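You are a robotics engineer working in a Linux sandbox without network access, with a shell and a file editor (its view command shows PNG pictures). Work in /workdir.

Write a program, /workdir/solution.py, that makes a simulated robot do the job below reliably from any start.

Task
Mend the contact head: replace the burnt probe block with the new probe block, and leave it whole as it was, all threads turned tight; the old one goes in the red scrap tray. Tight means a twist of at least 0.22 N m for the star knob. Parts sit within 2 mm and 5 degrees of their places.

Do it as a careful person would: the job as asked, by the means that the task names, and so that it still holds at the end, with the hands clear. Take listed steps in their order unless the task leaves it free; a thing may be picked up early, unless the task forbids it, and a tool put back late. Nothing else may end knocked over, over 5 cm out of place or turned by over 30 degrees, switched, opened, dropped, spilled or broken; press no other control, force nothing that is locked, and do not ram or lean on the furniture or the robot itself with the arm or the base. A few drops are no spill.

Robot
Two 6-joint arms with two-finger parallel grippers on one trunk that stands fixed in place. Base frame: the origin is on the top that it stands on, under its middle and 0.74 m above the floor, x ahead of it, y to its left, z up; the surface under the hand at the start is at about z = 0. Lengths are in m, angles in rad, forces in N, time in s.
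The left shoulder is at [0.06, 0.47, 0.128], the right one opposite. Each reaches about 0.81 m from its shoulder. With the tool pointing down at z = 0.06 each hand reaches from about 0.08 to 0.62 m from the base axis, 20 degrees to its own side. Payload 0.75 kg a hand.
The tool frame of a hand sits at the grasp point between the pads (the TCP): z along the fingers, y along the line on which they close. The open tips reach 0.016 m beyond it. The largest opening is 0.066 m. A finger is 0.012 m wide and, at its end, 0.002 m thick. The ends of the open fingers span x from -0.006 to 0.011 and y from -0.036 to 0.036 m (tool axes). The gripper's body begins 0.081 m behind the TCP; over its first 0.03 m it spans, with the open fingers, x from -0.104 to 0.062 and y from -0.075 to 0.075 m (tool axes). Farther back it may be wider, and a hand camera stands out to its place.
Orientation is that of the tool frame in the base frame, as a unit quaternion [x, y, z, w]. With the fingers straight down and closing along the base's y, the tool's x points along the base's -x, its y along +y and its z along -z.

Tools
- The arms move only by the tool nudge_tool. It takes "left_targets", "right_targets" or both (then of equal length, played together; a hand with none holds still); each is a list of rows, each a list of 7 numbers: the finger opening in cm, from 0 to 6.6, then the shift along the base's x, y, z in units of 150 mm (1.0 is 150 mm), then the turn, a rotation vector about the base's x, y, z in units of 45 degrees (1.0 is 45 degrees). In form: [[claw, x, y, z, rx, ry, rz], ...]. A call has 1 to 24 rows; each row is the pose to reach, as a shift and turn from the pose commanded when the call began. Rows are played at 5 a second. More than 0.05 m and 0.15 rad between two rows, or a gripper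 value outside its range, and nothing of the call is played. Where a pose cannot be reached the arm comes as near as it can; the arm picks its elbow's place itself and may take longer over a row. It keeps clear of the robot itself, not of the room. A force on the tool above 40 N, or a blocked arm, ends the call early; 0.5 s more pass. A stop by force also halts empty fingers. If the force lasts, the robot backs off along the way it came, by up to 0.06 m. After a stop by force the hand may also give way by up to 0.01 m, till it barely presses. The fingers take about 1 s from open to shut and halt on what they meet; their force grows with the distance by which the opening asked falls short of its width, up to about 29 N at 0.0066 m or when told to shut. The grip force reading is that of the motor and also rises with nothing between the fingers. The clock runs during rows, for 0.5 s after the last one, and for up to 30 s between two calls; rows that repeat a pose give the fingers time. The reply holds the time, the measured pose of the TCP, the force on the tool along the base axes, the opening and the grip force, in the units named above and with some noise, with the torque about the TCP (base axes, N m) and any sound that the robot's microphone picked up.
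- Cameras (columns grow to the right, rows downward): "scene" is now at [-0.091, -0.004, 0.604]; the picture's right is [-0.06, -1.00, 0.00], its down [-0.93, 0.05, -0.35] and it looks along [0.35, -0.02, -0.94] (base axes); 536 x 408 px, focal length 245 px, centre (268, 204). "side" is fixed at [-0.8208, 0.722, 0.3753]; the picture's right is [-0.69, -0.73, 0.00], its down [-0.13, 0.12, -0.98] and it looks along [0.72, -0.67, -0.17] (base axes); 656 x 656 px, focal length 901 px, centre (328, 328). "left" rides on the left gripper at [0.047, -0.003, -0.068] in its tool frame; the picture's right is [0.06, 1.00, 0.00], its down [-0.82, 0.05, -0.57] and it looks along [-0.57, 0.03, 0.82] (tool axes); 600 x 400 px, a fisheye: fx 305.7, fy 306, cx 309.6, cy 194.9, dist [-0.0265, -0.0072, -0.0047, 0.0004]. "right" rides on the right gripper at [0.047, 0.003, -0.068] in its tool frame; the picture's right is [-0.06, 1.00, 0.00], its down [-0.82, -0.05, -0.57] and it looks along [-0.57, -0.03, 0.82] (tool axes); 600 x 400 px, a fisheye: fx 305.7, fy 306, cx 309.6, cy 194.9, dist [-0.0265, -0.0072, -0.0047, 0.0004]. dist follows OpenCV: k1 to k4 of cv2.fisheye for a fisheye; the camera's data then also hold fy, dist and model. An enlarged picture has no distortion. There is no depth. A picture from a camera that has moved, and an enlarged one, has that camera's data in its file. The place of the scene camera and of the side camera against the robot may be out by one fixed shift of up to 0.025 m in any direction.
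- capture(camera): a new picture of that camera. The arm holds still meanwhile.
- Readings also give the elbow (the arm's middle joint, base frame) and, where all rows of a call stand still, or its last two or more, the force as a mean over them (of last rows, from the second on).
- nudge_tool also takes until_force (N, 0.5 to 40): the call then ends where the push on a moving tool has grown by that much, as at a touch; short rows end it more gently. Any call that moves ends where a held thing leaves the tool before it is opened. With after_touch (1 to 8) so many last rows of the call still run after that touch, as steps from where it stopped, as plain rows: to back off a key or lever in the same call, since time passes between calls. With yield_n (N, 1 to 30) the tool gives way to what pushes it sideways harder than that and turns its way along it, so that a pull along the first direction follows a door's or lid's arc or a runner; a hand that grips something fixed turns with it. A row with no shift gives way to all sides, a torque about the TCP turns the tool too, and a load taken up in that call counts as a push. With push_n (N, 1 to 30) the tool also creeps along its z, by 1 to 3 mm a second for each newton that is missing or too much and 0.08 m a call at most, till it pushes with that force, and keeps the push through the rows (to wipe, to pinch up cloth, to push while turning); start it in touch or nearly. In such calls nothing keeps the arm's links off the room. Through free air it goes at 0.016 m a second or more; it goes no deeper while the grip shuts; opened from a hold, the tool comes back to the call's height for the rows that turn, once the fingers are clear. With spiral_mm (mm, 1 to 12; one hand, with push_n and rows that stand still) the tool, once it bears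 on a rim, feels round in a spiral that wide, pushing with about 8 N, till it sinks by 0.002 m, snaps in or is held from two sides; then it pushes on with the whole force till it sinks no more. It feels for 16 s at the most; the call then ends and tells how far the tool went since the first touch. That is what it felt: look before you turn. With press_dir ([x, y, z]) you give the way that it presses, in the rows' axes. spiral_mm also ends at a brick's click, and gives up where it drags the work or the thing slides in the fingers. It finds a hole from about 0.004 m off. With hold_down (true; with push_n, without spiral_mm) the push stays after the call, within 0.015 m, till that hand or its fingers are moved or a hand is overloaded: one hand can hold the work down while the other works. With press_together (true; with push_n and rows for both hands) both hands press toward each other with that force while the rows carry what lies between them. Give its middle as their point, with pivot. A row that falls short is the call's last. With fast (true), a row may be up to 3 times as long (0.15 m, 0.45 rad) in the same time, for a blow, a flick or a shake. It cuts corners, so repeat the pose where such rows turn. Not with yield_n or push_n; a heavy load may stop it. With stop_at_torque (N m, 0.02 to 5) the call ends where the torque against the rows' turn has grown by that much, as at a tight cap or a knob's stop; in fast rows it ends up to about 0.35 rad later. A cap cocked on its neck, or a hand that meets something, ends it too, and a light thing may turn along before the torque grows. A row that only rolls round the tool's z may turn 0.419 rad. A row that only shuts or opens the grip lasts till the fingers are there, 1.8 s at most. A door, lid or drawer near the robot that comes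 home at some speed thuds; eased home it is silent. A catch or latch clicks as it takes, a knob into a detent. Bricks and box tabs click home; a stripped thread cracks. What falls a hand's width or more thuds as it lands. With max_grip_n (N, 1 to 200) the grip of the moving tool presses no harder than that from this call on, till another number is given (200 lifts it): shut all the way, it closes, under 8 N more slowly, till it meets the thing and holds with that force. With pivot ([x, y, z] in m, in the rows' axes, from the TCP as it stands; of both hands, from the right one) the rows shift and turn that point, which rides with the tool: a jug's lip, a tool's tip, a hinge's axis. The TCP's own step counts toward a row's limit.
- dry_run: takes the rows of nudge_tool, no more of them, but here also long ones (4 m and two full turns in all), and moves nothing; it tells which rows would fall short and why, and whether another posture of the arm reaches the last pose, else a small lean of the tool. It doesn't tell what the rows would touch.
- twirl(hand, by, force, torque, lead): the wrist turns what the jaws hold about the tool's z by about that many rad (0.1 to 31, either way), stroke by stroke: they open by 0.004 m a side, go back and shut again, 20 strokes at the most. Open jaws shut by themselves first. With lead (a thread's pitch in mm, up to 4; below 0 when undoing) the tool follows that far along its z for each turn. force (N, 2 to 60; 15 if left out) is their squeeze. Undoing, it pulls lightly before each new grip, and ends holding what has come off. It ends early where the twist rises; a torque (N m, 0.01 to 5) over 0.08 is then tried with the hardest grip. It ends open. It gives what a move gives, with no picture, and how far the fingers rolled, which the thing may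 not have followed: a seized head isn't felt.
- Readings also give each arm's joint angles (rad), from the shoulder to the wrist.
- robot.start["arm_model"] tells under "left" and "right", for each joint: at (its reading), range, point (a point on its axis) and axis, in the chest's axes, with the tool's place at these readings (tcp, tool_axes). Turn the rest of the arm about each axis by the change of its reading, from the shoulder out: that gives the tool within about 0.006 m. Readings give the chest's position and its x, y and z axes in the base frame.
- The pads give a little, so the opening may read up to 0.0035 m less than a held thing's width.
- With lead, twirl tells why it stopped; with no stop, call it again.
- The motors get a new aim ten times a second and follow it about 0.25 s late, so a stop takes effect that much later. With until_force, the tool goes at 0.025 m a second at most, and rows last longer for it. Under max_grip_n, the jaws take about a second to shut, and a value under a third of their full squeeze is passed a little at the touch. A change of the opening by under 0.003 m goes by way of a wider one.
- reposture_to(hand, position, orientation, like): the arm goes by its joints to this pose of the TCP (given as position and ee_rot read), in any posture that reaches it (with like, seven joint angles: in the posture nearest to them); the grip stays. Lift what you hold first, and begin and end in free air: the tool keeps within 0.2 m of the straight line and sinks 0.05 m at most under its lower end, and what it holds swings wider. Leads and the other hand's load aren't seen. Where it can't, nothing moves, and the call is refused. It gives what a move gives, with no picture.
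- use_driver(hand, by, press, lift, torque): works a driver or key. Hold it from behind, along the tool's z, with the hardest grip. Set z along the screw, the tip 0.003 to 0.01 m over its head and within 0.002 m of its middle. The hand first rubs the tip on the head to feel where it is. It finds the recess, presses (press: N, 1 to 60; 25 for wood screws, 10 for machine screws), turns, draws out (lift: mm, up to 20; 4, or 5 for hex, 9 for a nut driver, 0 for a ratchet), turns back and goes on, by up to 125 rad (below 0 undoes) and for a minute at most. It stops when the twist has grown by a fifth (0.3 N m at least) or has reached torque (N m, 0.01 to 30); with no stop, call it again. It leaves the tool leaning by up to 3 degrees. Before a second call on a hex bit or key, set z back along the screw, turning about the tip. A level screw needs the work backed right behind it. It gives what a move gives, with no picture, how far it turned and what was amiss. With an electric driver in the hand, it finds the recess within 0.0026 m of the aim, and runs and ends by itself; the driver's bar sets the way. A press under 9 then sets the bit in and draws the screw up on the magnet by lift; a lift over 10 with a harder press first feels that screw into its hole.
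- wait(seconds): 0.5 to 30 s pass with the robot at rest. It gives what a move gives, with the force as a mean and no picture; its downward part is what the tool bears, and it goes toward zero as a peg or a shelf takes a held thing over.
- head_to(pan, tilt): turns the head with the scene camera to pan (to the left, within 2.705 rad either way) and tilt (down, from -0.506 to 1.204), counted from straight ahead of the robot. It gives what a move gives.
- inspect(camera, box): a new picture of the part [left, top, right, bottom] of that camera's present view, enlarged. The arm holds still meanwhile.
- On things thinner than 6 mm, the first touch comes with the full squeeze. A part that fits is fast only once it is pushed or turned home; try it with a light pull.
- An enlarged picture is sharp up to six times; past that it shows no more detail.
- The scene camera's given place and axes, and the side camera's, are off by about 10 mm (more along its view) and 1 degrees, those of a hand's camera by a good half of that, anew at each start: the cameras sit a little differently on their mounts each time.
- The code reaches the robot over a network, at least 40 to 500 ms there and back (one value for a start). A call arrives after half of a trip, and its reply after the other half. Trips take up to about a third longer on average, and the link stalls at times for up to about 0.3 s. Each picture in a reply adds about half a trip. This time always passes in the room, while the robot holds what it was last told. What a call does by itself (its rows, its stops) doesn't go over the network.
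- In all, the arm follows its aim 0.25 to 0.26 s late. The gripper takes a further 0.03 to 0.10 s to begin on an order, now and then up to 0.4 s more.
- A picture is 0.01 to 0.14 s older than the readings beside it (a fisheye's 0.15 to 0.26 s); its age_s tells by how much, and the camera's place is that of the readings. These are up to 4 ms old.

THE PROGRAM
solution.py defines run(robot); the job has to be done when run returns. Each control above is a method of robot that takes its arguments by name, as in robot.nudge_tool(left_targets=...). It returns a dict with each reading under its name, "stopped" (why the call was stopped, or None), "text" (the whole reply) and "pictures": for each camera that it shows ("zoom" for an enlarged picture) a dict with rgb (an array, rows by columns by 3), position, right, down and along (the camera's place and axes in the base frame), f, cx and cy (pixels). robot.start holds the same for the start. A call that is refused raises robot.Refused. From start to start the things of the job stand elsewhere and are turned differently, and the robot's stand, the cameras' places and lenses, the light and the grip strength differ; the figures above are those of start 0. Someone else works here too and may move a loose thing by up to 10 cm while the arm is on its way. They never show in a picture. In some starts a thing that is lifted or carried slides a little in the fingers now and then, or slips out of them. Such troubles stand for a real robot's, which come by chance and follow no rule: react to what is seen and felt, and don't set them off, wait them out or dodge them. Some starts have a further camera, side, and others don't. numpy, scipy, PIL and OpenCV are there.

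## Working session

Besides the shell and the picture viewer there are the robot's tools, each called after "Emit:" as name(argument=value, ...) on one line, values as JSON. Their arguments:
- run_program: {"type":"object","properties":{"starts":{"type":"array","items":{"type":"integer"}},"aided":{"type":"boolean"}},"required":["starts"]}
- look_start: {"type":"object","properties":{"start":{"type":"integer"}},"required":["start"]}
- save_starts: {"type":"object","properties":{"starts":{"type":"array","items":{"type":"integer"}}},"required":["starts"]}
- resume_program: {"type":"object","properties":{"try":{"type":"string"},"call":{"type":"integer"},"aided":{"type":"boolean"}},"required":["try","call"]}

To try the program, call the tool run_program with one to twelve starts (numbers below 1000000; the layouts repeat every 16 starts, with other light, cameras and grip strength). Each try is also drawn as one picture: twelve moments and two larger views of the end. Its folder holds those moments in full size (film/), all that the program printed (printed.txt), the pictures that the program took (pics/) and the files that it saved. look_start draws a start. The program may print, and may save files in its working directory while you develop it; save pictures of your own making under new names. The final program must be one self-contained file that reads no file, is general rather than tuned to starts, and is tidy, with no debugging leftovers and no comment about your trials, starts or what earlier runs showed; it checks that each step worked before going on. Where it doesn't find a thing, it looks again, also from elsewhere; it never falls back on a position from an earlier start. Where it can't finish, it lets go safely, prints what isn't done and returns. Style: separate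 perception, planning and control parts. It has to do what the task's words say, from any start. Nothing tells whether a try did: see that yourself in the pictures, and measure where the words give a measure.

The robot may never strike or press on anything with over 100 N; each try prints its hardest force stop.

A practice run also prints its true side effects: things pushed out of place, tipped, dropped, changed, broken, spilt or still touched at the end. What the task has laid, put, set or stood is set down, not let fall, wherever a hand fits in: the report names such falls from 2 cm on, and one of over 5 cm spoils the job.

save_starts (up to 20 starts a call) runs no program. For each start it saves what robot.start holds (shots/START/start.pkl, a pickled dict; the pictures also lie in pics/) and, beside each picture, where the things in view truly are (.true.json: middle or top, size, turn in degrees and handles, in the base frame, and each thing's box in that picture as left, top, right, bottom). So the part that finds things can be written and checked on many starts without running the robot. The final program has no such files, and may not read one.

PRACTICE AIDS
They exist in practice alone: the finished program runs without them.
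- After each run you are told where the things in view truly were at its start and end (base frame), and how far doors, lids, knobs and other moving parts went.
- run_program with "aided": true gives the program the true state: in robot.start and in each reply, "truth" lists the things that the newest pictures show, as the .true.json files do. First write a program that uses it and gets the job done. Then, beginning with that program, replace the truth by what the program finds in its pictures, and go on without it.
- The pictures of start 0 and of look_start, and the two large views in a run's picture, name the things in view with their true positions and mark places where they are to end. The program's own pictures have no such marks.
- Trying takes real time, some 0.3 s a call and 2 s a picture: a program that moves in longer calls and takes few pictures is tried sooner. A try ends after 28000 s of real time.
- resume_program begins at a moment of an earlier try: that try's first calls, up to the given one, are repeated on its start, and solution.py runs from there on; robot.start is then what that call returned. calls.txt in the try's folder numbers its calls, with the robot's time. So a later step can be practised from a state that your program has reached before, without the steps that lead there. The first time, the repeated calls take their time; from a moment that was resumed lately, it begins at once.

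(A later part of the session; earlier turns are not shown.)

```bash
cd /workdir; cat src/d_fit.py src/e_search.py src/f_find.py
```

```text
# ======================================================================================
# Perception: fitting shapes to a picture
# ======================================================================================

class Picture:
    """A picture without distortion. `pose` is where the readings put its camera."""

    def __init__(self, data):
        self.rgb = np.asarray(data['rgb'])
        self.smooth = cv2.GaussianBlur(self.rgb.astype(np.float32), (0, 0), 0.7)
        self.focal = float(data['f'])
        self.centre = np.array([data['cx'], data['cy']], float) - 0.5
        axes = np.array([data['right'], data['down'], data['along']], float).T
        self.pose = pose(data['position'], Rotation.from_matrix(axes).as_matrix())

    def project(self, points):
        points = np.asarray(points, float)
        return self.focal * points[..., :2] / np.maximum(points[..., 2:], 1e-3) + self.centre

    def rays(self, pixels):
        flat = (np.asarray(pixels, float) - self.centre) / self.focal
        return np.concatenate([flat, np.ones_like(flat[..., :1])], axis=-1)

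    def holds(self, pixels, margin=2):
        size = np.array(self.rgb.shape[1::-1])
        return np.all((pixels >= margin) & (pixels <= size - 1 - margin), axis=-1)

    def colours(self, pixels):
        """The colours at a two-dimensional array of pixels."""
        return cv2.remap(self.smooth, pixels.astype(np.float32), None, cv2.INTER_LINEAR,
                         borderMode=cv2.BORDER_REPLICATE)


def cast_into(scene, rays):
    """Depth and stuff along camera rays; `scene` lists (body, pose in the camera's frame)."""
    nearness, stuff = np.zeros(len(rays)), np.full(len(rays), BENCH)
    units = rays / np.linalg.norm(rays, axis=1, keepdims=True)
    for body, placed in scene:
        middle, back = apply(placed, body.middle), inverse(placed)
        some = np.flatnonzero(middle @ middle - (units @ middle) ** 2 < body.radius ** 2)
        if len(some):
            body_nearness, body_stuff = body.cast(back[:3, 3], rays[some] @ back[:3, :3].T)
            first = body_nearness > nearness[some]
            nearness[some[first]], stuff[some[first]] = body_nearness[first], body_stuff[first]
    return np.divide(1, nearness, out=np.full(len(rays), np.inf), where=nearness > 0), stuff


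def tones(colours):
    """Brightness and two hues on a log scale: their steps don't depend on the light."""
    red, green, blue = np.moveaxis(np.log(np.asarray(colours, np.float32) + 12), -1, 0)
    return np.stack([0.2 * (red + green + blue), 1.3 * (red - green),
                     0.75 * (red + green) - 1.5 * blue], axis=-1)


STUFF_TONES = tones(list(COLOURS.values()))


class Outline:
    """The visible points of some bodies at which one stuff borders on another, none twice.

    `members` lists (body, pose in the group's frame), `placed` is the group's pose in
    the camera's frame and `others` lists what else is in view.
    """

    def __init__(self, picture, members, placed, others=()):
        self.picture = picture
        eye = inverse(placed)[:3, 3]
        points, directions = [], []
        for body, inner in members:
            sight = body.points - apply(inverse(inner), eye)
            keep = ((sight * body.left).sum(1) > 0) != ((sight * body.right).sum(1) > 0)
            points.append(apply(inner, body.points[keep]))
            directions.append(body.directions[keep] @ inner[:3, :3].T)
        points, directions = np.vstack(points), np.vstack(directions)
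        seen = apply(placed, points)
        pixels = picture.project(seen)
        along = picture.project(apply(placed, points + 0.1 * MM * directions)) - pixels
        length = np.linalg.norm(along, axis=1)
        keep = picture.holds(pixels) & (seen[:, 2] > 0.02)
        keep &= length > 0.025 * MM * picture.focal / np.maximum(seen[:, 2], 0.02)
        points, seen, pixels = points[keep], seen[keep], pixels[keep]
        normals = along[keep] @ [[0, 1], [-1, 0]] / length[keep, None]

        scene = [(body, placed @ inner) for body, inner in members] + list(others)
        sides = np.vstack([pixels + k * normals for k in (-2, 2, 0)])
        depth, stuff = (a.reshape(3, -1) for a in cast_into(scene, picture.rays(sides)))
        contrast = STUFF_TONES[stuff[1]] - STUFF_TONES[stuff[0]]
        strength = np.linalg.norm(contrast, axis=1)
        keep = (depth[2] > seen[:, 2] - 0.8 * MM) & (strength > 0.3) & (stuff != HIDDEN).all(0)
        cells = pixels[keep] // 2 @ [1, 10000]
        keep = np.flatnonzero(keep)[np.sort(np.unique(cells, return_index=True)[1])]
        self.points, self.normals = points[keep], normals[keep]
        self.stuffs = stuff[:2, keep].T
        self.contrast, self.strength = contrast[keep] / strength[keep, None], strength[keep]

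    def pixels(self, placed):
        return self.picture.project(apply(placed, self.points))

    def slopes(self, placed):
        """How far each point moves across its edge, in pixels, for a step of the pose."""
        seen = apply(placed, self.points)
        flat = (self.normals * seen[:, :2]).sum(1) / seen[:, 2]
        across = np.c_[self.normals, -flat] * (self.picture.focal / seen[:, 2:])
        across = across @ placed[:3, :3]
        return np.c_[across, np.cross(self.points, across)]

    def profiles(self, placed, reach):
        """Across each point, within `reach` pixels: the colours, and how like its edge they are."""
        offsets = np.arange(-reach - 3, reach + 4)
        line = self.pixels(placed)[:, None] + offsets[None, :, None] * self.normals[:, None]
        along = (self.normals @ [[0, 1], [-1, 0]])[:, None]
        colours = sum(self.picture.colours(line + k * along) for k in (-1, 0, 1)) / 3
        tone = tones(colours)
        change = (tone[:, 4:] + tone[:, 3:-1] - tone[:, 1:-3] - tone[:, :-4]) / 2
        size = (change * self.contrast[:, None]).sum(2)
        agreement = np.clip(size / (np.linalg.norm(change, axis=2) + 1e-6), 0, 1)
        likeness = np.maximum(size, 0) * agreement / np.minimum(self.strength, 0.8)[:, None]
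        return colours, likeness[:, 1:-1] * self.picture.holds(line[:, 3:-3], 0)

    def find(self, placed, reach):
        """The offset in pixels from each point to its edge in the picture, and a weight."""
        colours, likeness = self.profiles(placed, reach)
        rows = np.arange(len(likeness))
        nearness = 1 - 0.5 * (np.arange(-reach, reach + 1) / (reach + 1)) ** 2
        best = (likeness * nearness).argmax(1)
        window = colours[rows[:, None], best[:, None] + np.arange(7)]
        jump = window[:, 5:].mean(1) - window[:, :2].mean(1)
        rise = np.maximum((np.diff(window, axis=1) * jump[:, None]).sum(2), 0) ** 2 + 1e-9
        offset = best - reach + (rise * (np.arange(6) - 2.5)).sum(1) / rise.sum(1)
        return offset, np.clip((likeness[rows, best] - 0.08) / 0.3, 0, 1)


class Fit:
    """A fitted pose in the camera's frame, with the share and count of points that agree."""

    def __init__(self, placed, share=0.0, count=0, information=None):
        self.placed, self.share, self.count = placed, share, count
        self.information = np.zeros((6, 6)) if information is None else information

    @property
    def merit(self):
        return self.share ** 3 * self.count

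    def good(self, share=0.55, count=25):
        return self.share >= share and self.count >= count


def spread(*deviations):
    """The covariance of a step from its six deviations, in millimetres and degrees."""
    return np.diag((np.array(deviations, float) * np.repeat([MM, DEG], 3)) ** 2)


def fit_shape(picture, members, guess, doubt, others=(), reaches=(12, 8, 5, 3, 3), start=None):
    """Moves a group of bodies onto the picture's edges.

    `doubt` is the covariance of a step from `guess`; the fit begins at `start`.
    """
    placed = guess if start is None else start
    prior = np.linalg.inv(doubt)
    for reach in reaches:
        outline = Outline(picture, members, placed, others)
        if len(outline.points) < 12:
            return Fit(placed)
        offset, trust = outline.find(placed, reach)
        slopes, pull = outline.slopes(placed), step_between(placed, guess)
        step = np.zeros(6)
        for width in reach * np.geomspace(1.5, 0.4, 6):
            weight = trust * np.maximum(1 - ((offset - slopes @ step) / width) ** 2, 0) ** 2
            weight = weight / (0.7 * reach) ** 2
            information = slopes.T @ (slopes * weight[:, None])
            step = np.linalg.solve(information + prior, slopes.T @ (weight * offset) + prior @ pull)
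        placed = stepped(placed, step)
    slack = np.clip(0.35 * MM * picture.focal / apply(placed, outline.points)[:, 2], 1.5, 2.5)
    agree = (np.abs(offset - slopes @ step) < slack) & (trust > 0.2)
    return Fit(placed, agree.mean(), int(agree.sum()), information)


def search_shape(picture, members, guesses, shifts, blur, others=(), keep=3):
    """The best of all guesses, each moved by all shifts (vectors in the camera's frame).

    Edges count up to about `blur` (metres) from where they belong. Gives (score, pose)
    pairs, at most one for each guess and neighbourhood, the best first.
    """
    distance = max(np.mean([guess[2, 3] for guess in guesses]), 0.05)
    reach = max(blur * picture.focal / distance, 1.5)
    tone = cv2.GaussianBlur(tones(picture.smooth), (0, 0), reach / 2)
    size = np.array(tone.shape[1::-1])
    found = []
    for guess in guesses:
        outline = Outline(picture, members, guess, others)
        if len(outline.points) < 12:
            continue
        some = slice(None, None, max(1, len(outline.points) // 110))
        pixels = picture.project(apply(guess, outline.points[some])[None] + shifts[:, None])
        before, after = (np.clip(pixels + k * reach * outline.normals[some] + 0.5, 0, size - 1)
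                         .astype(int) for k in (-1, 1))
        change = tone[after[..., 1], after[..., 0]] - tone[before[..., 1], before[..., 0]]
        amount = np.maximum((change * outline.contrast[some]).sum(2), 0)
        agreement = amount / (np.linalg.norm(change, axis=2) + 1e-6)
        likeness = np.minimum(amount / outline.strength[some], 1) * agreement ** 2
        scores = (likeness * picture.holds(pixels, 0)).mean(1)
        for _ in range(keep):
            best = scores.argmax()
            found.append((scores[best], pose(shifts[best]) @ guess))
            scores[np.linalg.norm(shifts - shifts[best], axis=1) < 3 * blur] = 0
    return sorted(found, key=lambda pair: -pair[0])[:keep]


def best_fit(picture, members, starts, doubt, others=(), guess=None):
    """The best of the fits from several starts, held to `guess` or else to each start."""
    fits = [fit_shape(picture, members, start if guess is None else guess, doubt, others,
                      start=start) for start in starts]
    return max(fits, key=lambda fit: fit.merit, default=Fit(np.eye(4)))


def locate(picture, thing, guess, doubt, others=()):
    """Fits a thing near `guess`; where that fails, searches as far as `doubt` allows."""
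    looks = thing.looks if inverse(guess)[2, 3] > thing.size[2] else [thing]
    fits = [fit_shape(picture, alone(look), guess, doubt, others) for look in looks]
    if not max(fits, key=lambda fit: fit.merit).good(0.75):
        variances, axes = np.linalg.eigh(doubt[:3, :3])
        reaches = np.clip(3 * np.sqrt(variances[1:]), 6 * MM, 60 * MM)
        blur = max(reaches.max() / 14, 1.5 * MM)
        shifts = grid(guess[:3, :3] @ axes[:, 1:], reaches, blur)
        variances, axes = np.linalg.eigh(doubt[3:, 3:])
        count = int(min(2.5 * np.sqrt(variances[2]), 30 * DEG) / (5 * DEG))
        guesses = [turned_about(guess, thing.middle, axes[:, 2] * k * 5 * DEG)
                   for k in range(-count, count + 1)]
        for look in looks:
            found = search_shape(picture, alone(look), guesses, shifts, blur, others)
            fits.append(best_fit(picture, alone(look), [start for _, start in found], doubt,
                                 others, guess))
    return max(fits, key=lambda fit: fit.merit)


def colour_match(picture, thing, placed, others):
    """In what share of the thing's patch the picture has its colours and not the backdrop's.

    Gives 0 if too little of the thing would be in view.
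    """
    corners = picture.project(apply(placed, thing.corners))
    pixels = np.stack(np.meshgrid(*np.linspace(corners.min(0), corners.max(0), 24).T), axis=-1)
    tone, pixels = tones(picture.colours(pixels)).reshape(-1, 3), pixels.reshape(-1, 2)
    depth, stuff = cast_into([(thing, placed)], picture.rays(pixels))
    other_depth, other_stuff = cast_into(others, picture.rays(pixels))
    misses = np.linalg.norm(tone - STUFF_TONES[:, None], axis=2)
    own, other = (misses[each, np.arange(len(tone))] for each in (stuff, other_stuff))
    right = (own < other) & (own <= misses[thing.stuffs].min(0))
    shown = (depth < other_depth) & picture.holds(pixels)
    return right[shown].mean() if shown.sum() > 0.2 * np.isfinite(depth).sum() else 0.0


def convinces(picture, thing, fit, others, count=25):
    """Whether both the edges and the colours bear a fit out."""
    return (fit.good(count=count)
            and fit.share + colour_match(picture, thing, fit.placed, others) > 1.5)


def shows_countersinks(picture, placed):
    """Whether the bar's face in view has rings round its holes, as only its underside has."""
    rings = [[(x, y, 12) for hole in BAR_HOLES for x, y in disc(0, hole, radius, 24)]
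             for radius in (5.2, 6.1, 7.0)]
    tone = tones(picture.colours(picture.project(apply(placed, np.array(rings) * MM))))
    at_rim, beyond = np.median(np.linalg.norm(np.diff(tone, axis=0), axis=2), axis=1)
    return at_rim - beyond > 0.08


# ======================================================================================
# Perception: finding things whose place isn't known
# ======================================================================================

BENCH_CELL = 3 * MM
BENCH_CELLS = np.stack(np.meshgrid(np.arange(-0.12, 0.52, BENCH_CELL),
                                   np.arange(-0.66, 0.66, BENCH_CELL), [0.015]), -1)[:, :, 0]


def bench_tones(picture, camera, points):
    """The tones at a two-dimensional array of points, as if the light were the usual one.

    Also gives which of the points are in the picture.
    """
    seen = apply(inverse(camera), points)
    pixels = picture.project(seen)
    inside = picture.holds(pixels) & (seen[..., 2] > 0.02)
    tone = tones(picture.colours(np.clip(pixels, -10, 5000)))
    teal = inside & (tone[..., 1] < -0.2)
    if teal.sum() > 30:
        tone = tone + STUFF_TONES[BENCH] - np.median(tone[teal], axis=0)
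    return tone, inside


def bench_area(tone, inside):
    """Which cells lie within the convex outline of all that has the bench's hue."""
    alike = inside & (np.linalg.norm((tone - STUFF_TONES[BENCH])[..., 1:], axis=2) < 0.2)
    cells = cv2.findNonZero(cv2.erode(np.uint8(alike), np.ones((3, 3))))
    area = np.zeros(inside.shape, np.uint8)
    return area if cells is None else cv2.fillConvexPoly(area, cv2.convexHull(cells), 1)


def likely_spots(picture, camera, thing, others, count):
    """Places on the bench with a patch of the thing's colour and size, the likeliest first."""
    tone, inside = bench_tones(picture, camera, BENCH_CELLS)
    wanted = STUFF_TONES[thing.stuff]
    leeway = max(0.16, 0.25 * norm(wanted[1:]))
    like = np.exp(-0.5 * (((tone - wanted) / [0.35, leeway, leeway]) ** 2).sum(2))
    like = np.float32(like * bench_area(tone, inside))
    covers = [(body, place) for body, place in others
              if body.stuff in (thing.stuff, LEAFLET.stuff, HIDDEN)]
    some = like > 0.05
    like[some] *= np.isinf(cast_into(covers, apply(inverse(camera), BENCH_CELLS[some]))[0])
    size = 0.8 * np.sqrt(np.prod(thing.size[:2])) / BENCH_CELL
    score = cv2.GaussianBlur(like, (0, 0), 0.35 * size) - 1.2 * cv2.GaussianBlur(like, (0, 0), size)
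    peaks = (score >= cv2.dilate(score, np.ones((int(size) | 1,) * 2))) & (score > 0.05)
    return list(BENCH_CELLS[peaks][np.argsort(-score[peaks])][:count])


def resting(thing, middle, yaw, side=np.eye(3)):
    """The thing lying on the bench, rolled by `side`, with its middle over a point."""
    place = pose(rotation=turn([0, 0, yaw]) @ side)
    place[:2, 3] = np.asarray(middle)[:2] - apply(place, thing.middle)[:2]
    place[2, 3] = -apply(place, thing.corners)[:, 2].min()
    return place


def recognise(picture, camera, members, places, reach, blur, doubt, others):
    """Searches round the given poses in the base frame, and gives the best fit."""
    back = inverse(camera)
    found = search_shape(picture, members, [back @ place for place in places],
                         grid(back, (reach, reach), blur), blur, others, keep=6)
    starts = [start for _, start in found]
    thing = members[0][0]
    if starts and thing.period > np.pi and thing is not LEAFLET:
        starts.append(turned_about(starts[0], thing.middle, (0, 0, np.pi)))
    fit = best_fit(picture, members, starts, doubt, others)
    if fit.good(0.3) and not fit.good(0.85):
        starts = [pose(shift) @ fit.placed for shift in grid(back, (1.5 * blur,) * 2, 1.5 * blur)]
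        fit = best_fit(picture, members, starts, doubt, others)
    return fit


def find_head(picture, spot):
    """The assembled head near a spot, by a camera whose own pose is only roughly known."""
    members = alone(HEAD) + [(part, part.seat) for part in (BURNT, BAR, KNOB)]
    places = [resting(HEAD, spot, yaw * DEG) for yaw in range(0, 360, 10)]
    return recognise(picture, picture.pose, members, places, 80 * MM, 5 * MM,
                     spread(20, 20, 20, 1, 1, 10), ())


def find_leaflet(picture):
    places = [upright((0.36, 0, 0), yaw * DEG) for yaw in range(-36, 37, 6)]
    return recognise(picture, picture.pose, alone(LEAFLET), places, 0.3, 12 * MM,
                     spread(20, 20, 15, 1, 1, 6), ())


def floors_behind(camera, spot, radius, others):
    """The heights of what a thing in the direction of a spot may rest on."""
    points = spot + grid(np.eye(3), (radius, radius), radius / 3)
    depth = np.minimum(cast_into(others, apply(inverse(camera), points))[0], 10)
    heights = np.maximum(camera[2, 3] + depth * (points[:, 2] - camera[2, 3]), 0)
    heights, floors = heights[heights < 0.08], []
    while len(heights) and len(floors) < 3:
        alike = np.abs(heights - heights[:, None]) < 8 * MM
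        most = alike[alike.sum(1).argmax()]
        floors.append(np.median(heights[most]))
        heights = heights[~most]
    return floors or [0.0]


def find_loose(picture, camera, thing, spot, others):
    """A loose thing in the direction of a spot, on whatever is there and any side up."""
    eye, sight = camera[:3, 3], spot - camera[:3, 3]
    floors = [0.0] if thing is TRAY else floors_behind(camera, spot, 0.5 * thing.radius, others)

    def hypothesis(up, yaw, floor):
        place = raised(resting(thing, (0, 0), yaw, turn(turn_onto(up, UP))), floor)
        height = apply(place, thing.middle)[2]
        return pose((eye + sight * (height - eye[2]) / sight[2]) * [1, 1, 0]) @ place

    def attempts(look, ups, tilt):
        attitudes = [(up, yaw * DEG) for up in ups for yaw in range(0, 360, 15)
                     if yaw * DEG < thing.period - 1e-6 or abs(up[2]) < 1]
        return [recognise(picture, camera, alone(look),
                          [hypothesis(up, yaw, floor) for up, yaw in attitudes],
                          0.35 * thing.radius + 6 * MM, 0.06 * thing.radius,
                          spread(10, 10, 6, tilt, tilt, 15), others)
                for floor in floors if attitudes]

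    def worth(fit):
        return fit.count and fit.merit * (0.2 + colour_match(picture, thing, fit.placed, others))

    tumbled = [up for up in thing.ups if up[2] < 1]
    fits = [fit for look in thing.looks for fit in attempts(look, [UP], 8 if tumbled else 1)]
    fits += attempts(thing, [up for up in tumbled if np.abs(up).max() == 1], 15)
    if not max(fits, key=worth).good(0.9):
        fits += attempts(thing, [up for up in tumbled if np.abs(up).max() < 1], 15)
    return max(fits, key=worth)
```

```bash
cd /workdir; cat src/g_track.py src/h_plan.py
```

```text
# ======================================================================================
# Perception: what is where
# ======================================================================================

IN_ITS_SEAT = spread(0.7, 0.7, 0.5, 0.4, 0.4, 1)
ON_THE_STUD = spread(0.5, 0.5, 1.5, 1, 1, 12)
ON_THE_BENCH = spread(10, 10, 0.5, 0.4, 0.4, 8)
TUMBLED = spread(8, 8, 1.5, 6, 6, 8)
ANYHOW = spread(6, 6, 6, 6, 6, 8)


def nearest_alike(thing, place, wanted):
    """Of the poses in which the thing looks the same as at `place`, the nearest to `wanted`."""
    yaw = yaw_of(inverse(place) @ wanted)
    return place @ upright((0, 0, 0), yaw - wrapped(yaw, thing.period))


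def is_near(first, second, distance, angle):
    miss = step_between(first, second)
    return norm(miss[:3]) < distance and norm(miss[3:]) < angle


class World:
    """Where the things are believed to be, in the base frame.

    A held part is not listed, nor is one that was not seen where it should be: `traces`
    tells where that was. `taken` lists spots of the bench on which something unknown lies.
    """

    def __init__(self, shoulders):
        self.stand = make_stand(shoulders)
        self.poses = {self.stand: np.eye(4)}
        self.traces, self.taken = {}, []

    def note(self, thing, place):
        """Enters a pose, made exact if the thing lies on the bench."""
        self.poses[thing] = place
        if abs(self.underside(thing)) < 8 * MM and not self.is_in_tray(thing):
            self.poses[thing] = raised(place, -self.underside(thing))
            leans = self.gap(apply(place, thing.points), thing) < 4 * MM
            if tilt_of(place) < (5 if leans else 12) * DEG:
                self.poses[thing] = resting(thing, apply(place, thing.middle), yaw_of(place))

    def forget(self, thing):
        if thing in self.poses:
            self.traces[thing] = apply(self.poses.pop(thing), thing.middle)

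    def let_fall(self, part, place):
        """Notes as its trace the spot that lies straight under a part."""
        middle = apply(place, part.middle)
        depth = cast_into(self.seen_from(tool_down(middle)), UP[None])[0][0]
        self.traces[part] = middle - UP * (min(depth, middle[2]) - 10 * MM)

    def seat(self, part):
        return self.poses[HEAD] @ part.seat

    def seen_from(self, camera, *left_out):
        return [(body, inverse(camera) @ place) for body, place in self.poses.items()
                if body not in left_out]

    def gap(self, points, *left_out):
        """How far the nearest of the points is from the things, the bench not counted."""
        return min(body.gap(apply(inverse(place), points)) for body, place in self.poses.items()
                   if body not in left_out)

    def underside(self, thing):
        return apply(self.poses[thing], thing.corners)[:, 2].min()

    def knob_height(self):
        """How far the knob is above its seat."""
        return self.poses[KNOB][2, 3] - self.seat(KNOB)[2, 3]

    def is_knob_on_stud(self):
        place = inverse(self.seat(KNOB)) @ self.poses[KNOB]
        return (norm(place[:2, 3]) < 2.5 * MM and tilt_of(place) < 7 * DEG
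                and -2 * MM < place[2, 3] < THREAD_LENGTH + 2 * MM)

    def is_seated(self, part):
        if part is KNOB:
            return self.is_knob_on_stud() and self.knob_height() < 1.5 * MM
        return is_near(self.seat(part), self.poses[part], 2 * MM, 4.5 * DEG)

    def is_in_tray(self, thing):
        if thing is TRAY or TRAY not in self.poses:
            return False
        corners = apply(inverse(self.poses[TRAY]) @ self.poses[thing], thing.corners)
        return bool(np.all(np.abs(corners[:, :2]) < TRAY.size[:2] / 2)
                    and corners[:, 2].min() < 14 * MM)

    def doubt_of(self, thing):
        """How far a thing may be from its believed pose, by what it rests on."""
        place = self.poses[thing]
        if thing is KNOB and self.is_knob_on_stud():
            return ON_THE_STUD
        if thing is not TRAY and self.is_seated(thing):
            return IN_ITS_SEAT
        if abs(self.underside(thing)) > MM:
            return ANYHOW
        link = step_change(inverse(pose(apply(place, thing.middle))) @ place)
        return ON_THE_BENCH if tilt_of(place) < DEG else link @ TUMBLED @ link.T


class Surveyor:
    """Finds things with the scene camera. `askew` corrects that camera's given pose."""

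    def __init__(self, link, world):
        self.link, self.world, self.askew = link, world, np.eye(4)

    def enlarged(self, overview, spot, size):
        """A picture of what is within `size` of a spot."""
        seen = apply(inverse(self.askew @ overview.pose), spot)
        limit = np.array(overview.rgb.shape[1::-1])
        half = np.clip(size * overview.focal / seen[2], 30, limit.min() / 2)
        centre = np.clip(overview.project(seen), half, limit - half)
        return self.link.picture('scene', [*(centre - half), *(centre + half)])

    def correct(self, change):
        """Moves the camera, and with it all that it has found."""
        self.askew = change @ self.askew
        self.world.poses.update({body: change @ place for body, place in self.world.poses.items()
                                 if body is not self.world.stand})

    def find_head(self):
        """Finds the leaflet and the head, and by the head how far the camera's pose is out."""
        overview, poses = self.link.picture('scene'), self.world.poses
        fit = find_leaflet(overview)
        if fit.good(0.4):
            poses[LEAFLET] = overview.pose @ fit.placed
        others = self.world.seen_from(overview.pose)
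        for spot in likely_spots(overview, overview.pose, HEAD, others, 3):
            picture = self.enlarged(overview, spot, 0.19)
            fit = find_head(picture, spot)
            if fit.good(0.55, 150):
                place = poses[HEAD] = picture.pose @ fit.placed
                self.correct(upright((*place[:2, 3], 0), yaw_of(place)) @ inverse(place))
                poses.update({part: self.world.seat(part) for part in (BURNT, BAR, KNOB)})
                return True
        return False

    def find(self, thing):
        overview = self.link.picture('scene')
        camera = self.askew @ overview.pose
        for spot in likely_spots(overview, camera, thing, self.world.seen_from(camera, thing), 5):
            picture = self.enlarged(overview, spot, thing.radius + 0.04)
            near = self.askew @ picture.pose
            others = self.world.seen_from(near, thing)
            fit = find_loose(picture, near, thing, spot, others)
            if convinces(picture, thing, fit, others, 45):
                self.world.note(thing, near @ fit.placed)
                return True
        return False


class Tracker:
    """What the pictures of one hand tell: where its tool truly is and how it holds its load.

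    The true pose differs from the reading by `offset` and by the turn `skew` about the
    TCP. Both change slowly with the arm's posture, so their `doubt` grows as it moves.
    """

    def __init__(self, world):
        self.world = world
        self.read, self.opening, self.read_when_seen = None, 0.0, None
        self.offset, self.skew = np.zeros(3), np.eye(3)
        self.doubt = spread(20, 20, 7, 3, 3, 3)
        self.mount = None
        self.load, self.hold = None, None
        self.load_seen = self.head_seen = False

    @property
    def tool(self):
        return pose(self.read[:3, 3] + self.offset, self.skew @ self.read[:3, :3])

    @property
    def camera(self):
        return self.tool @ self.mount

    def reading_for(self, tool):
        return pose(tool[:3, 3] - self.offset, self.skew.T @ tool[:3, :3])

    def others(self, thing):
        """All that may be in the picture besides `thing`, in the camera's frame."""
        in_hand = fingers_at(self.opening)
        if self.load not in (None, thing):
            in_hand.append((self.load, self.hold))
        return (self.world.seen_from(self.camera, thing)
                + [(body, inverse(self.mount) @ place) for body, place in in_hand])

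    def calibrate(self, picture):
        """Finds how the camera sits on the hand, from the open fingers."""
        guess, fingers = inverse(picture.pose) @ self.read, fingers_at(self.opening)
        guesses = [raised(guess, depth * MM) for depth in range(-28, 29, 4)]
        shifts = grid(np.eye(3), (15 * MM, 15 * MM), 1.5 * MM)
        starts = [start for _, start in search_shape(picture, fingers, guesses, shifts, 1.5 * MM)]
        fit = best_fit(picture, fingers, starts, spread(9, 9, 9, 0.6, 0.6, 0.6), guess=guess)
        if fit.good(0.65, 80):
            self.mount = inverse(fit.placed)

    def present_doubt(self):
        if self.read_when_seen is None:
            return self.doubt
        moved = step_between(self.read_when_seen, self.read)
        way, angle = norm(moved[:3]), norm(moved[3:])
        shift, tilt = min(0.4 + 30 * way + 2 * angle, 9), min(0.2 + 8 * way + 1.2 * angle, 3)
        return self.doubt + spread(shift, shift, shift, tilt, tilt, tilt)

    def sight(self, picture, thing):
        """Fits a thing near its believed place and corrects that place and the tool's pose.

        What the picture shows to be amiss is shared out between them by their doubts.
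        """
        place, doubt = self.world.poses[thing], self.present_doubt()
        own_doubt = 0 if thing is HEAD else self.world.doubt_of(thing)
        link = -step_change(inverse(pose(self.tool[:3, 3])) @ place)
        guess, both = inverse(self.camera) @ place, link @ doubt @ link.T + own_doubt
        others, stays_put = self.others(thing), thing is HEAD or own_doubt is IN_ITS_SEAT
        fit = locate(picture, thing, guess, both, others)
        if not (fit.good(0.55 if stays_put else 0.8) or convinces(picture, thing, fit, others)):
            return False
        gain = doubt @ link.T @ np.linalg.inv(both)
        for _ in range(3 if thing is HEAD else 1):
            step = gain @ step_between(inverse(self.camera) @ place, fit.placed)
            self.offset, self.skew = self.offset + step[:3], turn(step[3:]) @ self.skew
        left = np.linalg.inv(np.linalg.inv(both) + fit.information)
        self.doubt, self.read_when_seen = doubt + gain @ (left - both) @ gain.T, self.read
        if thing is not HEAD:
            self.world.note(thing, self.camera @ fit.placed)
        return True

    def sight_load(self, picture):
        """Fits the held part, which may have slid or swivelled between the pads.

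        A bar that was once lost may also be upside down.
        """
        link = step_change(pose(-PAD) @ self.hold)
        doubt = link @ spread(4, 0.8, 3, 1.5, 8, 2) @ link.T
        fit = locate(picture, self.load, inverse(self.mount) @ self.hold, doubt,
                     self.others(self.load))
        if fit.good():
            self.hold = self.mount @ fit.placed
            if (self.load is BAR and BAR in self.world.traces and suits_the_seat(BAR, self.hold)
                    and shows_countersinks(picture, fit.placed)):
                self.hold = self.hold @ BAR_TURNED_OVER
        return fit.good()

    def update(self, picture):
        """Takes from a picture the hold on the load and, near the head, the tool's pose."""
        self.load_seen = self.load is not None and self.sight_load(picture)
        near = norm((self.tool[:3, 3] - apply(self.world.poses[HEAD], HEAD.middle))[:2]) < 0.11
        self.head_seen = near and self.sight(picture, HEAD)

    def discover(self, picture, part, *hints):
        """Searches the whole picture for a part, and also at some hinted spots."""
        others = self.others(part)
        for spot in likely_spots(picture, self.camera, part, others, 2) + list(hints):
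            fit = find_loose(picture, self.camera, part, spot, others)
            if convinces(picture, part, fit, others, 45):
                self.world.note(part, self.camera @ fit.placed)
                return True
        return False

    def sees_bare_bench(self, picture, spot, radius):
        """Whether the picture shows nothing but the bench round a spot."""
        points = np.r_[spot[:2], 0.01] + grid(np.eye(3), (radius, radius), 4 * MM)
        tone, inside = bench_tones(picture, self.camera, points[None])
        hidden = np.isfinite(cast_into(self.others(None), apply(inverse(self.camera), points))[0])
        strange = (tone[0, :, 1] > STUFF_TONES[BENCH, 1] + 0.35) & (tone[0, :, 0] > 2.6)
        return (strange & inside[0] & ~hidden).sum() < 25


# ======================================================================================
# Planning: grasps, free places and routes
# ======================================================================================

FULLY_OPEN = 66 * MM
OVER_LOOSE_THINGS = 42 * MM

# `tool` is in the part's frame; `depth` is how far the fingers reach down past the part.
Grasp = namedtuple('Grasp', 'tool width opening depth')


def wrist_angle(shoulder, tool):
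    """About where the last joint stands with the tool at this pose."""
    out = tool[:2, 3] - shoulder[:2]
    return wrapped(np.arctan2(out[1], out[0]) - heading(tool))


def straight(shoulder, start, goal, pace=25 * MM, spin=0.13):
    """Poses along a straight line, rolling the way round that the wrist has room for."""
    swing = wrapped(heading(goal) - heading(start))
    change = wrist_angle(shoulder, goal) - wrist_angle(shoulder, start)
    if abs(change + swing) > np.pi and abs(swing) > 20 * DEG:
        swing -= 2 * np.pi * np.sign(swing)
    shift = goal[:3, 3] - start[:3, 3]
    lean = turn_vector(turn([0, 0, -swing]) @ goal[:3, :3] @ start[:3, :3].T)
    count = int(max(norm(shift) / pace, (abs(swing) + norm(lean)) / spin)) + 1
    return [pose(start[:3, 3] + share * shift,
                 turn([0, 0, share * swing]) @ turn(share * lean) @ start[:3, :3])
            for share in np.arange(1, count + 1) / count]


def through(shoulder, stops, **pace):
    return [each for a, b in zip(stops, stops[1:]) for each in straight(shoulder, a, b, **pace)]


def hovering(tool, points):
    """The tool raised so that its points (in its own frame) pass over all loose things."""
    return raised(tool, max(OVER_LOOSE_THINGS - apply(tool, points)[:, 2].min(), 0))


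def suits_the_seat(part, hold):
    """Whether the part, held like this, can be put in its seat with the head in view."""
    tool = inverse(nearest_alike(part, hold, inverse(part.usual_grasp)))
    return (tool_lean(tool) < 17 * DEG and abs(wrapped(heading(tool) - 90 * DEG)) < 32 * DEG
            and norm(apply(tool, PAD) - part.pinches[0][1]) < 15 * MM)


def pinch_poses(part, place):
    """All poses of the tool at the part's level pinches, with the pinch's width."""
    for axis, point, width in part.pinches:
        across = place[:3, :3] @ axis
        if abs(across[2]) < np.sin(35 * DEG):
            down = (across * across[2] - UP) / np.sqrt(1 - across[2] ** 2)
            for side, lean in product((1, -1), (0, 12, -12, 24, -24, 36, -36)):
                axes = np.c_[np.cross(side * across, down), side * across, down]
                yield pose(apply(place, point), axes @ turn([0, lean * DEG, 0])) @ pose(-PAD), width


def room_at_foot(shoulder, points):
    """How far points keep from the space round an arm's foot that the robot shuns."""
    beside = np.linalg.norm((points - shoulder)[:, :2], axis=1) - 0.112
    return np.maximum(beside, points[:, 2] - 0.076).min()


def fitted_grasp(world, part, tool, width, room, rise):
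    """The grasp at a pinch, with `room` in the opening, if the hand touches nothing on its way."""
    place, opening = world.poses[part], min(width + room, FULLY_OPEN)
    points = gripper_points(opening)
    margins = 1.5 * MM + 0.07 * (FINGER_TIP - points[:, 2])
    lack = (margins - apply(tool, points)[:, 2]).max()
    goal = backed(tool, max(rise, lack / -tool[2, 2]))
    depth = FINGER_TIP - apply(inverse(goal) @ place, part.hull)[:, 2].min()
    way = np.stack([apply(backed(goal, back), points) for back in (0, depth / 2, depth)])
    grips = part.gap(apply(inverse(place) @ goal, [PAD + 2 * MM * UP])) < 0.5 * MM
    if (grips and lack < 6 * MM and world.gap(np.vstack(way), part) > 1.5 * MM
            and world.gap(np.vstack(way[:, points[:, 2] < -60 * MM]), part) > 7 * MM):
        return Grasp(inverse(place) @ goal, width, opening, depth)
    return None


def grasp_options(world, shoulder, part):
    """Grasps that touch nothing, the best first.

    The best are those with which the part can go into its seat, or else be stood upright.
    """
    place, options = world.poses[part], []
    for tool, width in pinch_poses(part, place):
        wrist, inner = abs(wrist_angle(shoulder, tool)), inverse(place) @ tool
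        at_foot = room_at_foot(shoulder, apply(tool, gripper_points(width + 12 * MM)))
        if wrist > 168 * DEG or at_foot < -12 * MM:
            continue
        cost = wrist / np.pi + (width - part.pinches[0][2]) ** 2 / (20 * MM) ** 2
        cost += 2 * abs(tool[2, 1]) + 0.5 * (part is KNOB and width > part.pinches[0][2])
        if part is BURNT:
            cost += tool_lean(tool) / (20 * DEG)
        else:
            cost += (tool_lean(inner) + tilt_of(best_stance(part, inverse(inner)))) / (20 * DEG)
            cost += 2 * (not suits_the_seat(part, inverse(inner)))
        cost += 0.5 * (at_foot < 0) + norm(apply(inner, PAD) - part.pinches[0][1]) / (30 * MM)
        for squeeze, (room, rise) in enumerate(product((24, 12, 7), (0, 4, 9))):
            grasp = fitted_grasp(world, part, tool, width, room * MM, rise * MM)
            if grasp:
                options.append((cost + 0.3 * squeeze, grasp))
                break
    return [grasp for _, grasp in sorted(options, key=lambda option: option[0])]


def approach(place, grasp):
    """The tool's poses over a part, just short of it and round it."""
    near = backed(place @ grasp.tool, grasp.depth + 6 * MM)
    return raised(near, 25 * MM), near, place @ grasp.tool


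def best_stance(part, hold):
    """The held part's attitude that is nearest to upright within the lean of the tool.

    A bar that is upside down is stood on its end, as it would fall back from anything else.
    """
    way = turn_onto(inverse(hold)[:3, 2], -UP)
    whole, points = max(norm(way), 1e-9), gripper_points(FULLY_OPEN)
    tilts = [max(whole - lean * DEG, 0) for lean in (38, 28, 14, 0)]
    if part is BAR and whole > 110 * DEG:
        tilts = [90 * DEG] * int(whole < 152 * DEG) + [np.pi, whole]
    for tilt in tilts:
        stance = turn(way * tilt / whole)
        tool = resting(part, (0, 0), 0, stance) @ inverse(hold)
        if apply(tool, points[points[:, 2] < -60 * MM])[:, 2].min() > 10 * MM:
            break
    return stance


def parking_options(world, shoulder, part, hold, taker):
    """Poses in which to stand the held part: near the head, with room, away from the edge.

    `taker` is the shoulder of the arm that is to pick it up again.
    """
    head, stance, options = world.poses[HEAD][:3, 3], best_stance(part, hold), []
    for spot in head + grid(np.eye(3), (0.2, 0.36), 0.015):
        near, far = sorted(norm((spot - each)[:2]) for each in (shoulder, taker))
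        if spot[0] < 0.03 or near < 0.21 or far > 0.58:
            continue
        room = world.gap([spot + [0, 0, 0.0122]]) - part.radius
        if room < 0.01 or any(norm((spot - other)[:2]) < 0.08 for other in world.taken):
            continue
        for yaw in np.arange(-3, 5) * 45 * DEG:
            place = resting(part, spot, yaw, stance)
            tools = [place @ inverse(hold), resting(part, spot, yaw) @ part.usual_grasp]
            wrist = max(abs(wrist_angle(shoulder, tool)) for tool in tools)
            if wrist < 140 * DEG:
                cost = 0.3 * norm(spot - head) - 1.5 * min(room, 0.045) - 0.3 * min(spot[0], 0.12)
                cost += 3 * max(far - 0.48, 0) + 0.01 * wrist + 0.004 * abs(yaw)
                options.append((cost, place, tools))
    points, tried = gripper_points(FULLY_OPEN), []
    options.sort(key=lambda option: option[0])
    for clearance, (_, place, tools) in product((22 * MM, 14 * MM), options):
        if (not any(is_near(place, other, 0.04, 20 * DEG) for other in tried)
                and min(world.gap(apply(tool, points)) for tool in tools) > clearance):
            tried.append(place)
            yield place


def lies_low(place):
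    """Whether the burnt block, in this attitude, has its middle well under the tray's rim."""
    return np.ptp(apply(place, BURNT.hull)[:, 2]) < 52 * MM


def tray_options(world, held):
    """Poses for the burnt block, now at `held`, in the middle of the tray's floor."""
    return [raised(resting(BURNT, world.poses[TRAY][:3, 3], yaw * DEG, held[:3, :3]), TRAY_FLOOR)
            for yaw in (0, 45, -45, 90, -90, 180)]


def route_options(world, shoulder, points, start, goal):
    """Lists of stops on which the tool's points keep clear of all things, the lowest first."""
    ends = start[2, 3], goal[2, 3]
    heights = [min(ends)] + [max(ends) + rise for rise in (0, 0.015, 0.03, 0.05, 0.08, 0.12)]
    middle = (start[:3, 3] + goal[:3, 3]) / 2
    detours = [[pose(middle + [x, 0, 0], end[:3, :3])]
               for x in (0.05, -0.05) for end in (goal, start)]
    for detour, height in product([[]] + detours, heights):
        stops = [hovering(raised(stop, max(height - stop[2, 3], 0)), points)
                 for stop in [start] + detour + [goal]]
        if all(world.gap(apply(each, points)) > 13 * MM
               for each in through(shoulder, stops, pace=15 * MM, spin=0.2)):
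            yield stops + [goal]


def views_of_head(world, shoulder):
    """Poses from which a hand's camera sees the whole head."""
    middle, side = apply(world.poses[HEAD], HEAD.middle), np.sign(shoulder[1])
    return [tool_down((middle[0] + x, middle[1] + side * y, 0.17), -side * 90 * DEG)
            for x, y in ((0, 0.05), (0, 0.1), (0.07, 0.13))]


def views_of_spot(world, shoulder, spot, turned=0.0):
    """Free poses from which a hand's camera sees a spot, best with the wrist so `turned`."""
    views = [tool_down((*spot[:2], max(0.14, spot[2] + 0.1)), yaw * DEG) @ pose((0.04, 0, 0))
             for yaw in range(0, 360, 45)]
    views = [view for view in views if abs(wrist_angle(shoulder, view)) < 150 * DEG
             and world.gap(apply(view, gripper_points(FULLY_OPEN))) > 20 * MM]
    return sorted(views, key=lambda view: abs(wrist_angle(shoulder, view) - turned))


def search_spots(shoulder, first):
    """Spots that cover an arm's part of the bench, from a given one outward."""
    spots = [spot for spot in first * [1, 1, 0] + grid(np.eye(3), (0.6, 0.9), 0.14)
             if -0.08 < spot[0] < 0.45 and 0.1 < norm((spot - shoulder)[:2]) < 0.62]
    return [first] + sorted(spots, key=lambda spot: norm(spot - first))
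```

```bash
cd /workdir; cat src/i_arm.py src/k_job.py
```

```text
# ======================================================================================
# Control: moving an arm
# ======================================================================================

ROWS_A_CALL, SHIFT_UNIT, TURN_UNIT = 24, 0.15, 45 * DEG
HAND_VIEW, FINGER_VIEW = [155, 0, 465, 310], [130, 20, 490, 380]


class Trouble(Exception):
    """A step didn't work out; looking again and trying anew may mend it."""


class Link:
    """The robot with its newest readings."""

    def __init__(self, robot):
        self.robot, self.readings = robot, robot.start

    def call(self, control, **arguments):
        try:
            reply = getattr(self.robot, control)(**arguments)
        except self.robot.Refused as refusal:
            raise Trouble(f'{control} was refused: {refusal}') from refusal
        if 'left_position' in reply:
            self.readings = reply
        return reply

    def shoulder(self, side):
        joints = self.robot.start['arm_model'][side]
        return np.array(joints['point'][0]) + self.robot.start['chest position']

    def picture(self, camera, box=None):
        if box is None:
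            return Picture(self.call('capture', camera=camera)['pictures'][camera])
        reply = self.call('inspect', camera=camera, box=[int(round(edge)) for edge in box])
        return Picture(reply['pictures']['zoom'])


class Arm:
    """Moves one arm. Poses are true ones; its tracker turns them into readings."""

    def __init__(self, link, side, world):
        self.link, self.side, self.world, self.tracker = link, side, world, Tracker(world)
        self.shoulder = link.shoulder(side)
        self.opening, self.held_width = FULLY_OPEN, 0.0
        self.refresh()
        nearly_down = is_near(tool_down(self.tool[:3, 3]), self.tool, MM, 3 * DEG)
        self.aim = (tool_down((0, 0, 0)) if nearly_down else self.tool)[:3, :3]

    def reading(self, name):
        return np.array(self.link.readings[f'{self.side}_{name}'], float)

    def refresh(self):
        rotation = Rotation.from_quat(self.reading('ee_rot')).as_matrix()
        self.tracker.read = pose(self.reading('position'), rotation)
        self.tracker.opening = float(self.reading('gripper_width'))

    @property
    def tool(self):
        return self.tracker.tool

    @property
    def load(self):
        return self.tracker.load

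    def push(self, way):
        """The force against a move along `way`, the joints' friction included."""
        return -float(self.reading('ft_force') @ way)

    def twist(self):
        """The torque against a clockwise roll, the last joint's friction included."""
        return -float(self.reading('wrist_torque') @ self.tracker.read[:3, 2])

    def rows(self, origin, readings):
        """Rows that lead from `origin` through poses, all as the readings would give them.

        The turns are made about the axes of the commanded pose, which the arm trails,
        and they run on past half a turn.
        """
        trail, last, rows = self.aim @ origin[:3, :3].T, np.zeros(3), []
        for each in readings:
            vector = trail @ turn_vector(each[:3, :3] @ origin[:3, :3].T)
            if norm(vector - last) > np.pi:
                vector *= 1 - 2 * np.pi / max(norm(vector), 1e-9)
            shift, last = (each[:3, 3] - origin[:3, 3]) / SHIFT_UNIT, vector
            rows.append([self.opening * 100, *shift.tolist(), *(vector / TURN_UNIT).tolist()])
        return rows

    def follow(self, poses, **options):
        """Plays the poses. Gives why the robot stopped early, or None."""
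        origin, poses = self.tracker.read, [self.tracker.reading_for(each) for each in poses]
        while poses:
            some, poses = poses[:ROWS_A_CALL], poses[ROWS_A_CALL:]
            rows = self.rows(origin, some)
            reply = self.link.call('nudge_tool', **{f'{self.side}_targets': rows}, **options)
            self.refresh()
            self.aim, origin = turn(np.array(rows[-1][4:]) * TURN_UNIT) @ self.aim, some[-1]
            if reply['stopped'] or 'out of reach' in reply['text']:
                self.aim = self.tracker.read[:3, :3]
                return reply['stopped'] or 'a pose was out of its reach'
        return None

    def can_pass(self, stops):
        """Whether the arm can pass the stops without meeting the robot or a joint's end."""
        poses = through(self.shoulder, [self.tool, *stops])
        some = np.unique(np.linspace(0, len(poses) - 1, ROWS_A_CALL).round().astype(int))
        rows = self.rows(self.tracker.read, [self.tracker.reading_for(poses[k]) for k in some])
        reply = self.link.call('dry_run', **{f'{self.side}_targets': rows})
        return 'fall short' not in reply['text']

    def go(self, goal, **pace):
        stopped = self.follow(straight(self.shoulder, self.tool, goal, **pace))
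        if self.load and self.tracker.opening < self.held_width - 8 * MM:
            part, self.tracker.load = self.load, None
            self.world.let_fall(part, self.tool @ self.tracker.hold)
            raise Trouble(f'the {part.name} slipped out of the fingers')
        if stopped:
            raise Trouble(f'the {self.side} arm was stopped: {stopped}')

    def settle(self, goal, within=1 * MM, tries=2, **pace):
        """Goes to the goal again and again, as the soft joints come to rest short of it."""
        for _ in range(tries):
            if not is_near(self.tool, goal, within, within / (100 * MM)):
                self.go(goal, **pace)

    def advance(self, goal, step, press, way=-UP):
        """Feels its way to the goal along `way`. Gives whether something bars it first."""
        def left():
            return (goal[:3, 3] - self.tool[:3, 3]) @ way
        free = [max(self.push(way), 0.0)]
        for _ in range(int(left() / step) + 10):
            before = left()
            if before < 1.2 * MM:
                break
            self.go(pose(-way * max(before - step, 0)) @ goal)
            if before - left() > min(step, before) / 2:
                free.append(self.push(way))
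            elif self.push(way) > np.median(free) + press:
                return True
        return False

    def draw_up(self, height, pull):
        """Draws the load straight up. Gives False, back at the start, if it is held fast."""
        start, free = self.tool, max(self.push(UP), 0.0)
        for _ in range(int(height / (3 * MM)) + 4):
            risen = self.tool[2, 3] - start[2, 3]
            if risen > height - 2 * MM:
                break
            self.go(raised(start, min(risen + (4 * MM if risen < 3 * MM else 8 * MM), height)))
            if self.push(UP) > free + pull and self.tool[2, 3] - start[2, 3] < risen + MM:
                self.go(raised(start, -self.push(UP) * 0.4 * MM))
                return False
        return True

    def withdraw(self, distance=35 * MM):
        """Draws the open fingers back, at first in short steps so that they keep their line."""
        start = self.tool
        for back in (4 * MM, 9 * MM, 16 * MM, distance):
            self.go(backed(start, back))

    def roll(self, angle, **options):
        """Turns the tool about its own z, clockwise as seen from above."""
        count = int(abs(angle) / 0.3) + 1
        self.follow([self.tool @ upright((0, 0, 0), angle * (k + 1) / count)
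                     for k in range(count)], **options)

    def set_opening(self, opening):
        self.opening = min(opening, FULLY_OPEN)
        self.follow([self.tool])

    def shut_on(self, part, width):
        self.set_opening(0.0)
        self.held_width = self.tracker.opening
        if not -4 * MM < self.held_width - width < 6 * MM:
            self.set_opening(max(width, self.held_width) + 20 * MM)
            raise Trouble(f'the fingers did not shut well on the {part.name}')


# ======================================================================================
# The job
# ======================================================================================

class Job:
    """The steps. Each begins from what is known, so that it can simply be tried again."""

    def __init__(self, robot):
        self.link = Link(robot)
        self.world = World([self.link.shoulder(side) for side in ('left', 'right')])
        self.surveyor = Surveyor(self.link, self.world)
        self.hands = [Hand(self.link, side, self.world) for side in ('left', 'right')]
        self.left, self.right = self.hands
        self.turner = KnobTurner(self.right)

    def partner(self, hand):
        return self.left if hand is self.right else self.right

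    def call_in(self, hand):
        """Makes a hand ready to work, with the other out of its way."""
        self.partner(hand).park()
        if hand.tracker.read_when_seen is None:
            hand.get_bearings()
        return hand

    def search(self, thing, hand):
        """The scene camera tells the hands where to look first; for the tray it is enough."""
        for each in self.hands:
            each.park()
        if self.surveyor.find(thing) and thing is TRAY:
            return
        if not any(self.call_in(each).search_for(thing) for each in (hand, self.partner(hand))):
            raise Trouble(f'the {thing.name} was not found')

    def know(self, thing, hand):
        """Sees to it that a thing's place is known, and that the hand can go there."""
        if self.partner(hand).load is thing:
            self.partner(hand).stand_aside(hand)
        if thing not in self.world.poses:
            self.search(thing, hand)
        self.call_in(hand)

    def fetch(self, part, hand):
        """Picks up a part. One that lies beyond the hand's reach is first brought by the other."""
        partner, spot = self.partner(hand), self.world.poses[part][:3, 3]
        own, other = (norm((spot - each.shoulder)[:2]) for each in (hand, partner))
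        if own > 0.5 and other < 0.62 and hand.choose_grasp(part) is None:
            self.call_in(partner).pick(part)
            self.know(part, hand)
        hand.pick(part)

    def find_head(self):
        if HEAD in self.world.poses:
            return
        for hand in self.hands:
            hand.clear_the_view()
        for pan, tilt in ((0, 1.15), (0, 0.95), (0.15, 1.2), (-0.15, 1.2)):
            self.link.call('head_to', pan=pan, tilt=tilt)
            if self.surveyor.find_head():
                return
        raise Trouble('the contact head was not found')

    def get_ready(self):
        """Finds the things, and moves the world's frame to where the right arm feels it."""
        self.find_head()
        for thing in (TRAY, NEW):
            self.surveyor.find(thing)
        self.right.get_bearings()
        shift = -self.right.tracker.offset * [1, 1, 0]
        self.surveyor.correct(pose(shift))
        self.right.tracker.offset += shift

    def take_off(self, part):
        hand = self.right
        if not hand.load:
            self.know(part, hand)
            if self.world.underside(part) < 8 * MM:
                return
            if part is KNOB and self.world.is_knob_on_stud():
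                self.turner.undo()
            self.fetch(part, hand)
        hand.stand_aside()

    def scrap_burnt_block(self):
        """Lays the block in the tray. One that stands on its end is first laid flat."""
        hand, poses = self.left, self.world.poses
        for _ in range(5):
            self.know(TRAY, hand)
            if not hand.load:
                self.know(BURNT, hand)
                if self.world.is_in_tray(BURNT) and lies_low(poses[BURNT]):
                    return
                self.fetch(BURNT, hand)
            if lies_low(hand.tool @ hand.tracker.hold):
                hand.put_in_tray()
            else:
                hand.stand_aside()
        raise Trouble('the burnt probe block is not in the tray')

    def put_on(self, part):
        """Seats a part. One that lies or is held wrongly is first stood aside and taken anew."""
        hand = self.right
        for _ in range(8):
            if not hand.load:
                self.know(part, hand)
                if self.world.is_knob_on_stud() if part is KNOB else self.world.is_seated(part):
                    return
                self.fetch(part, hand)
            if not suits_the_seat(part, hand.tracker.hold):
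                hand.stand_aside()
            elif not hand.insert(THREAD_LENGTH if part is KNOB else 0.0):
                hand.stand_aside()
                self.world.forget(part)
        raise Trouble(f'the {part.name} is not in its seat')

    def screw_on_knob(self):
        self.put_on(KNOB)
        print(f'the star knob is tight at about {self.turner.tighten():.2f} N m')

    def check_head(self):
        hand = self.right
        for part in (KNOB, BAR, NEW):
            self.know(part, hand)
            hand.travel(self.world.poses[HEAD] @ tool_down((0, 0.01, 0.13), 90 * DEG))
            if not (hand.look_at(part) and self.world.is_seated(part)):
                raise Trouble(f'the {part.name} was not seen in its seat')

    def persist(self, step, tries=8):
        for attempt in range(tries):
            try:
                if attempt:
                    for hand in self.hands:
                        hand.back_off()
                step()
                return True
            except Trouble as trouble:
                print(trouble)
        return False

    def clear_away(self):
        for hand in self.hands:
            for let_go in (hand.stand_aside, hand.set_down_here):
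                self.persist(lambda: hand.load and let_go(), 2)
            self.persist(hand.park, 3)

    def steps(self):
        return [('find the contact head', self.get_ready),
                ('take off the star knob', lambda: self.take_off(KNOB)),
                ('take off the clamp bar', lambda: self.take_off(BAR)),
                ('put the burnt probe block in the tray', self.scrap_burnt_block),
                ('seat the new probe block', lambda: self.put_on(NEW)),
                ('put on the clamp bar', lambda: self.put_on(BAR)),
                ('screw on the star knob', self.screw_on_knob),
                ('check the head', self.check_head)]

    def do(self):
        steps = self.steps()
        while steps and self.persist(steps[0][1]):
            steps.pop(0)
        self.clear_away()
        if steps:
            print('not done: ' + '; '.join(name for name, _ in steps))
        else:
            print('the contact head is mended')


def run(robot):
    Job(robot).do()
```

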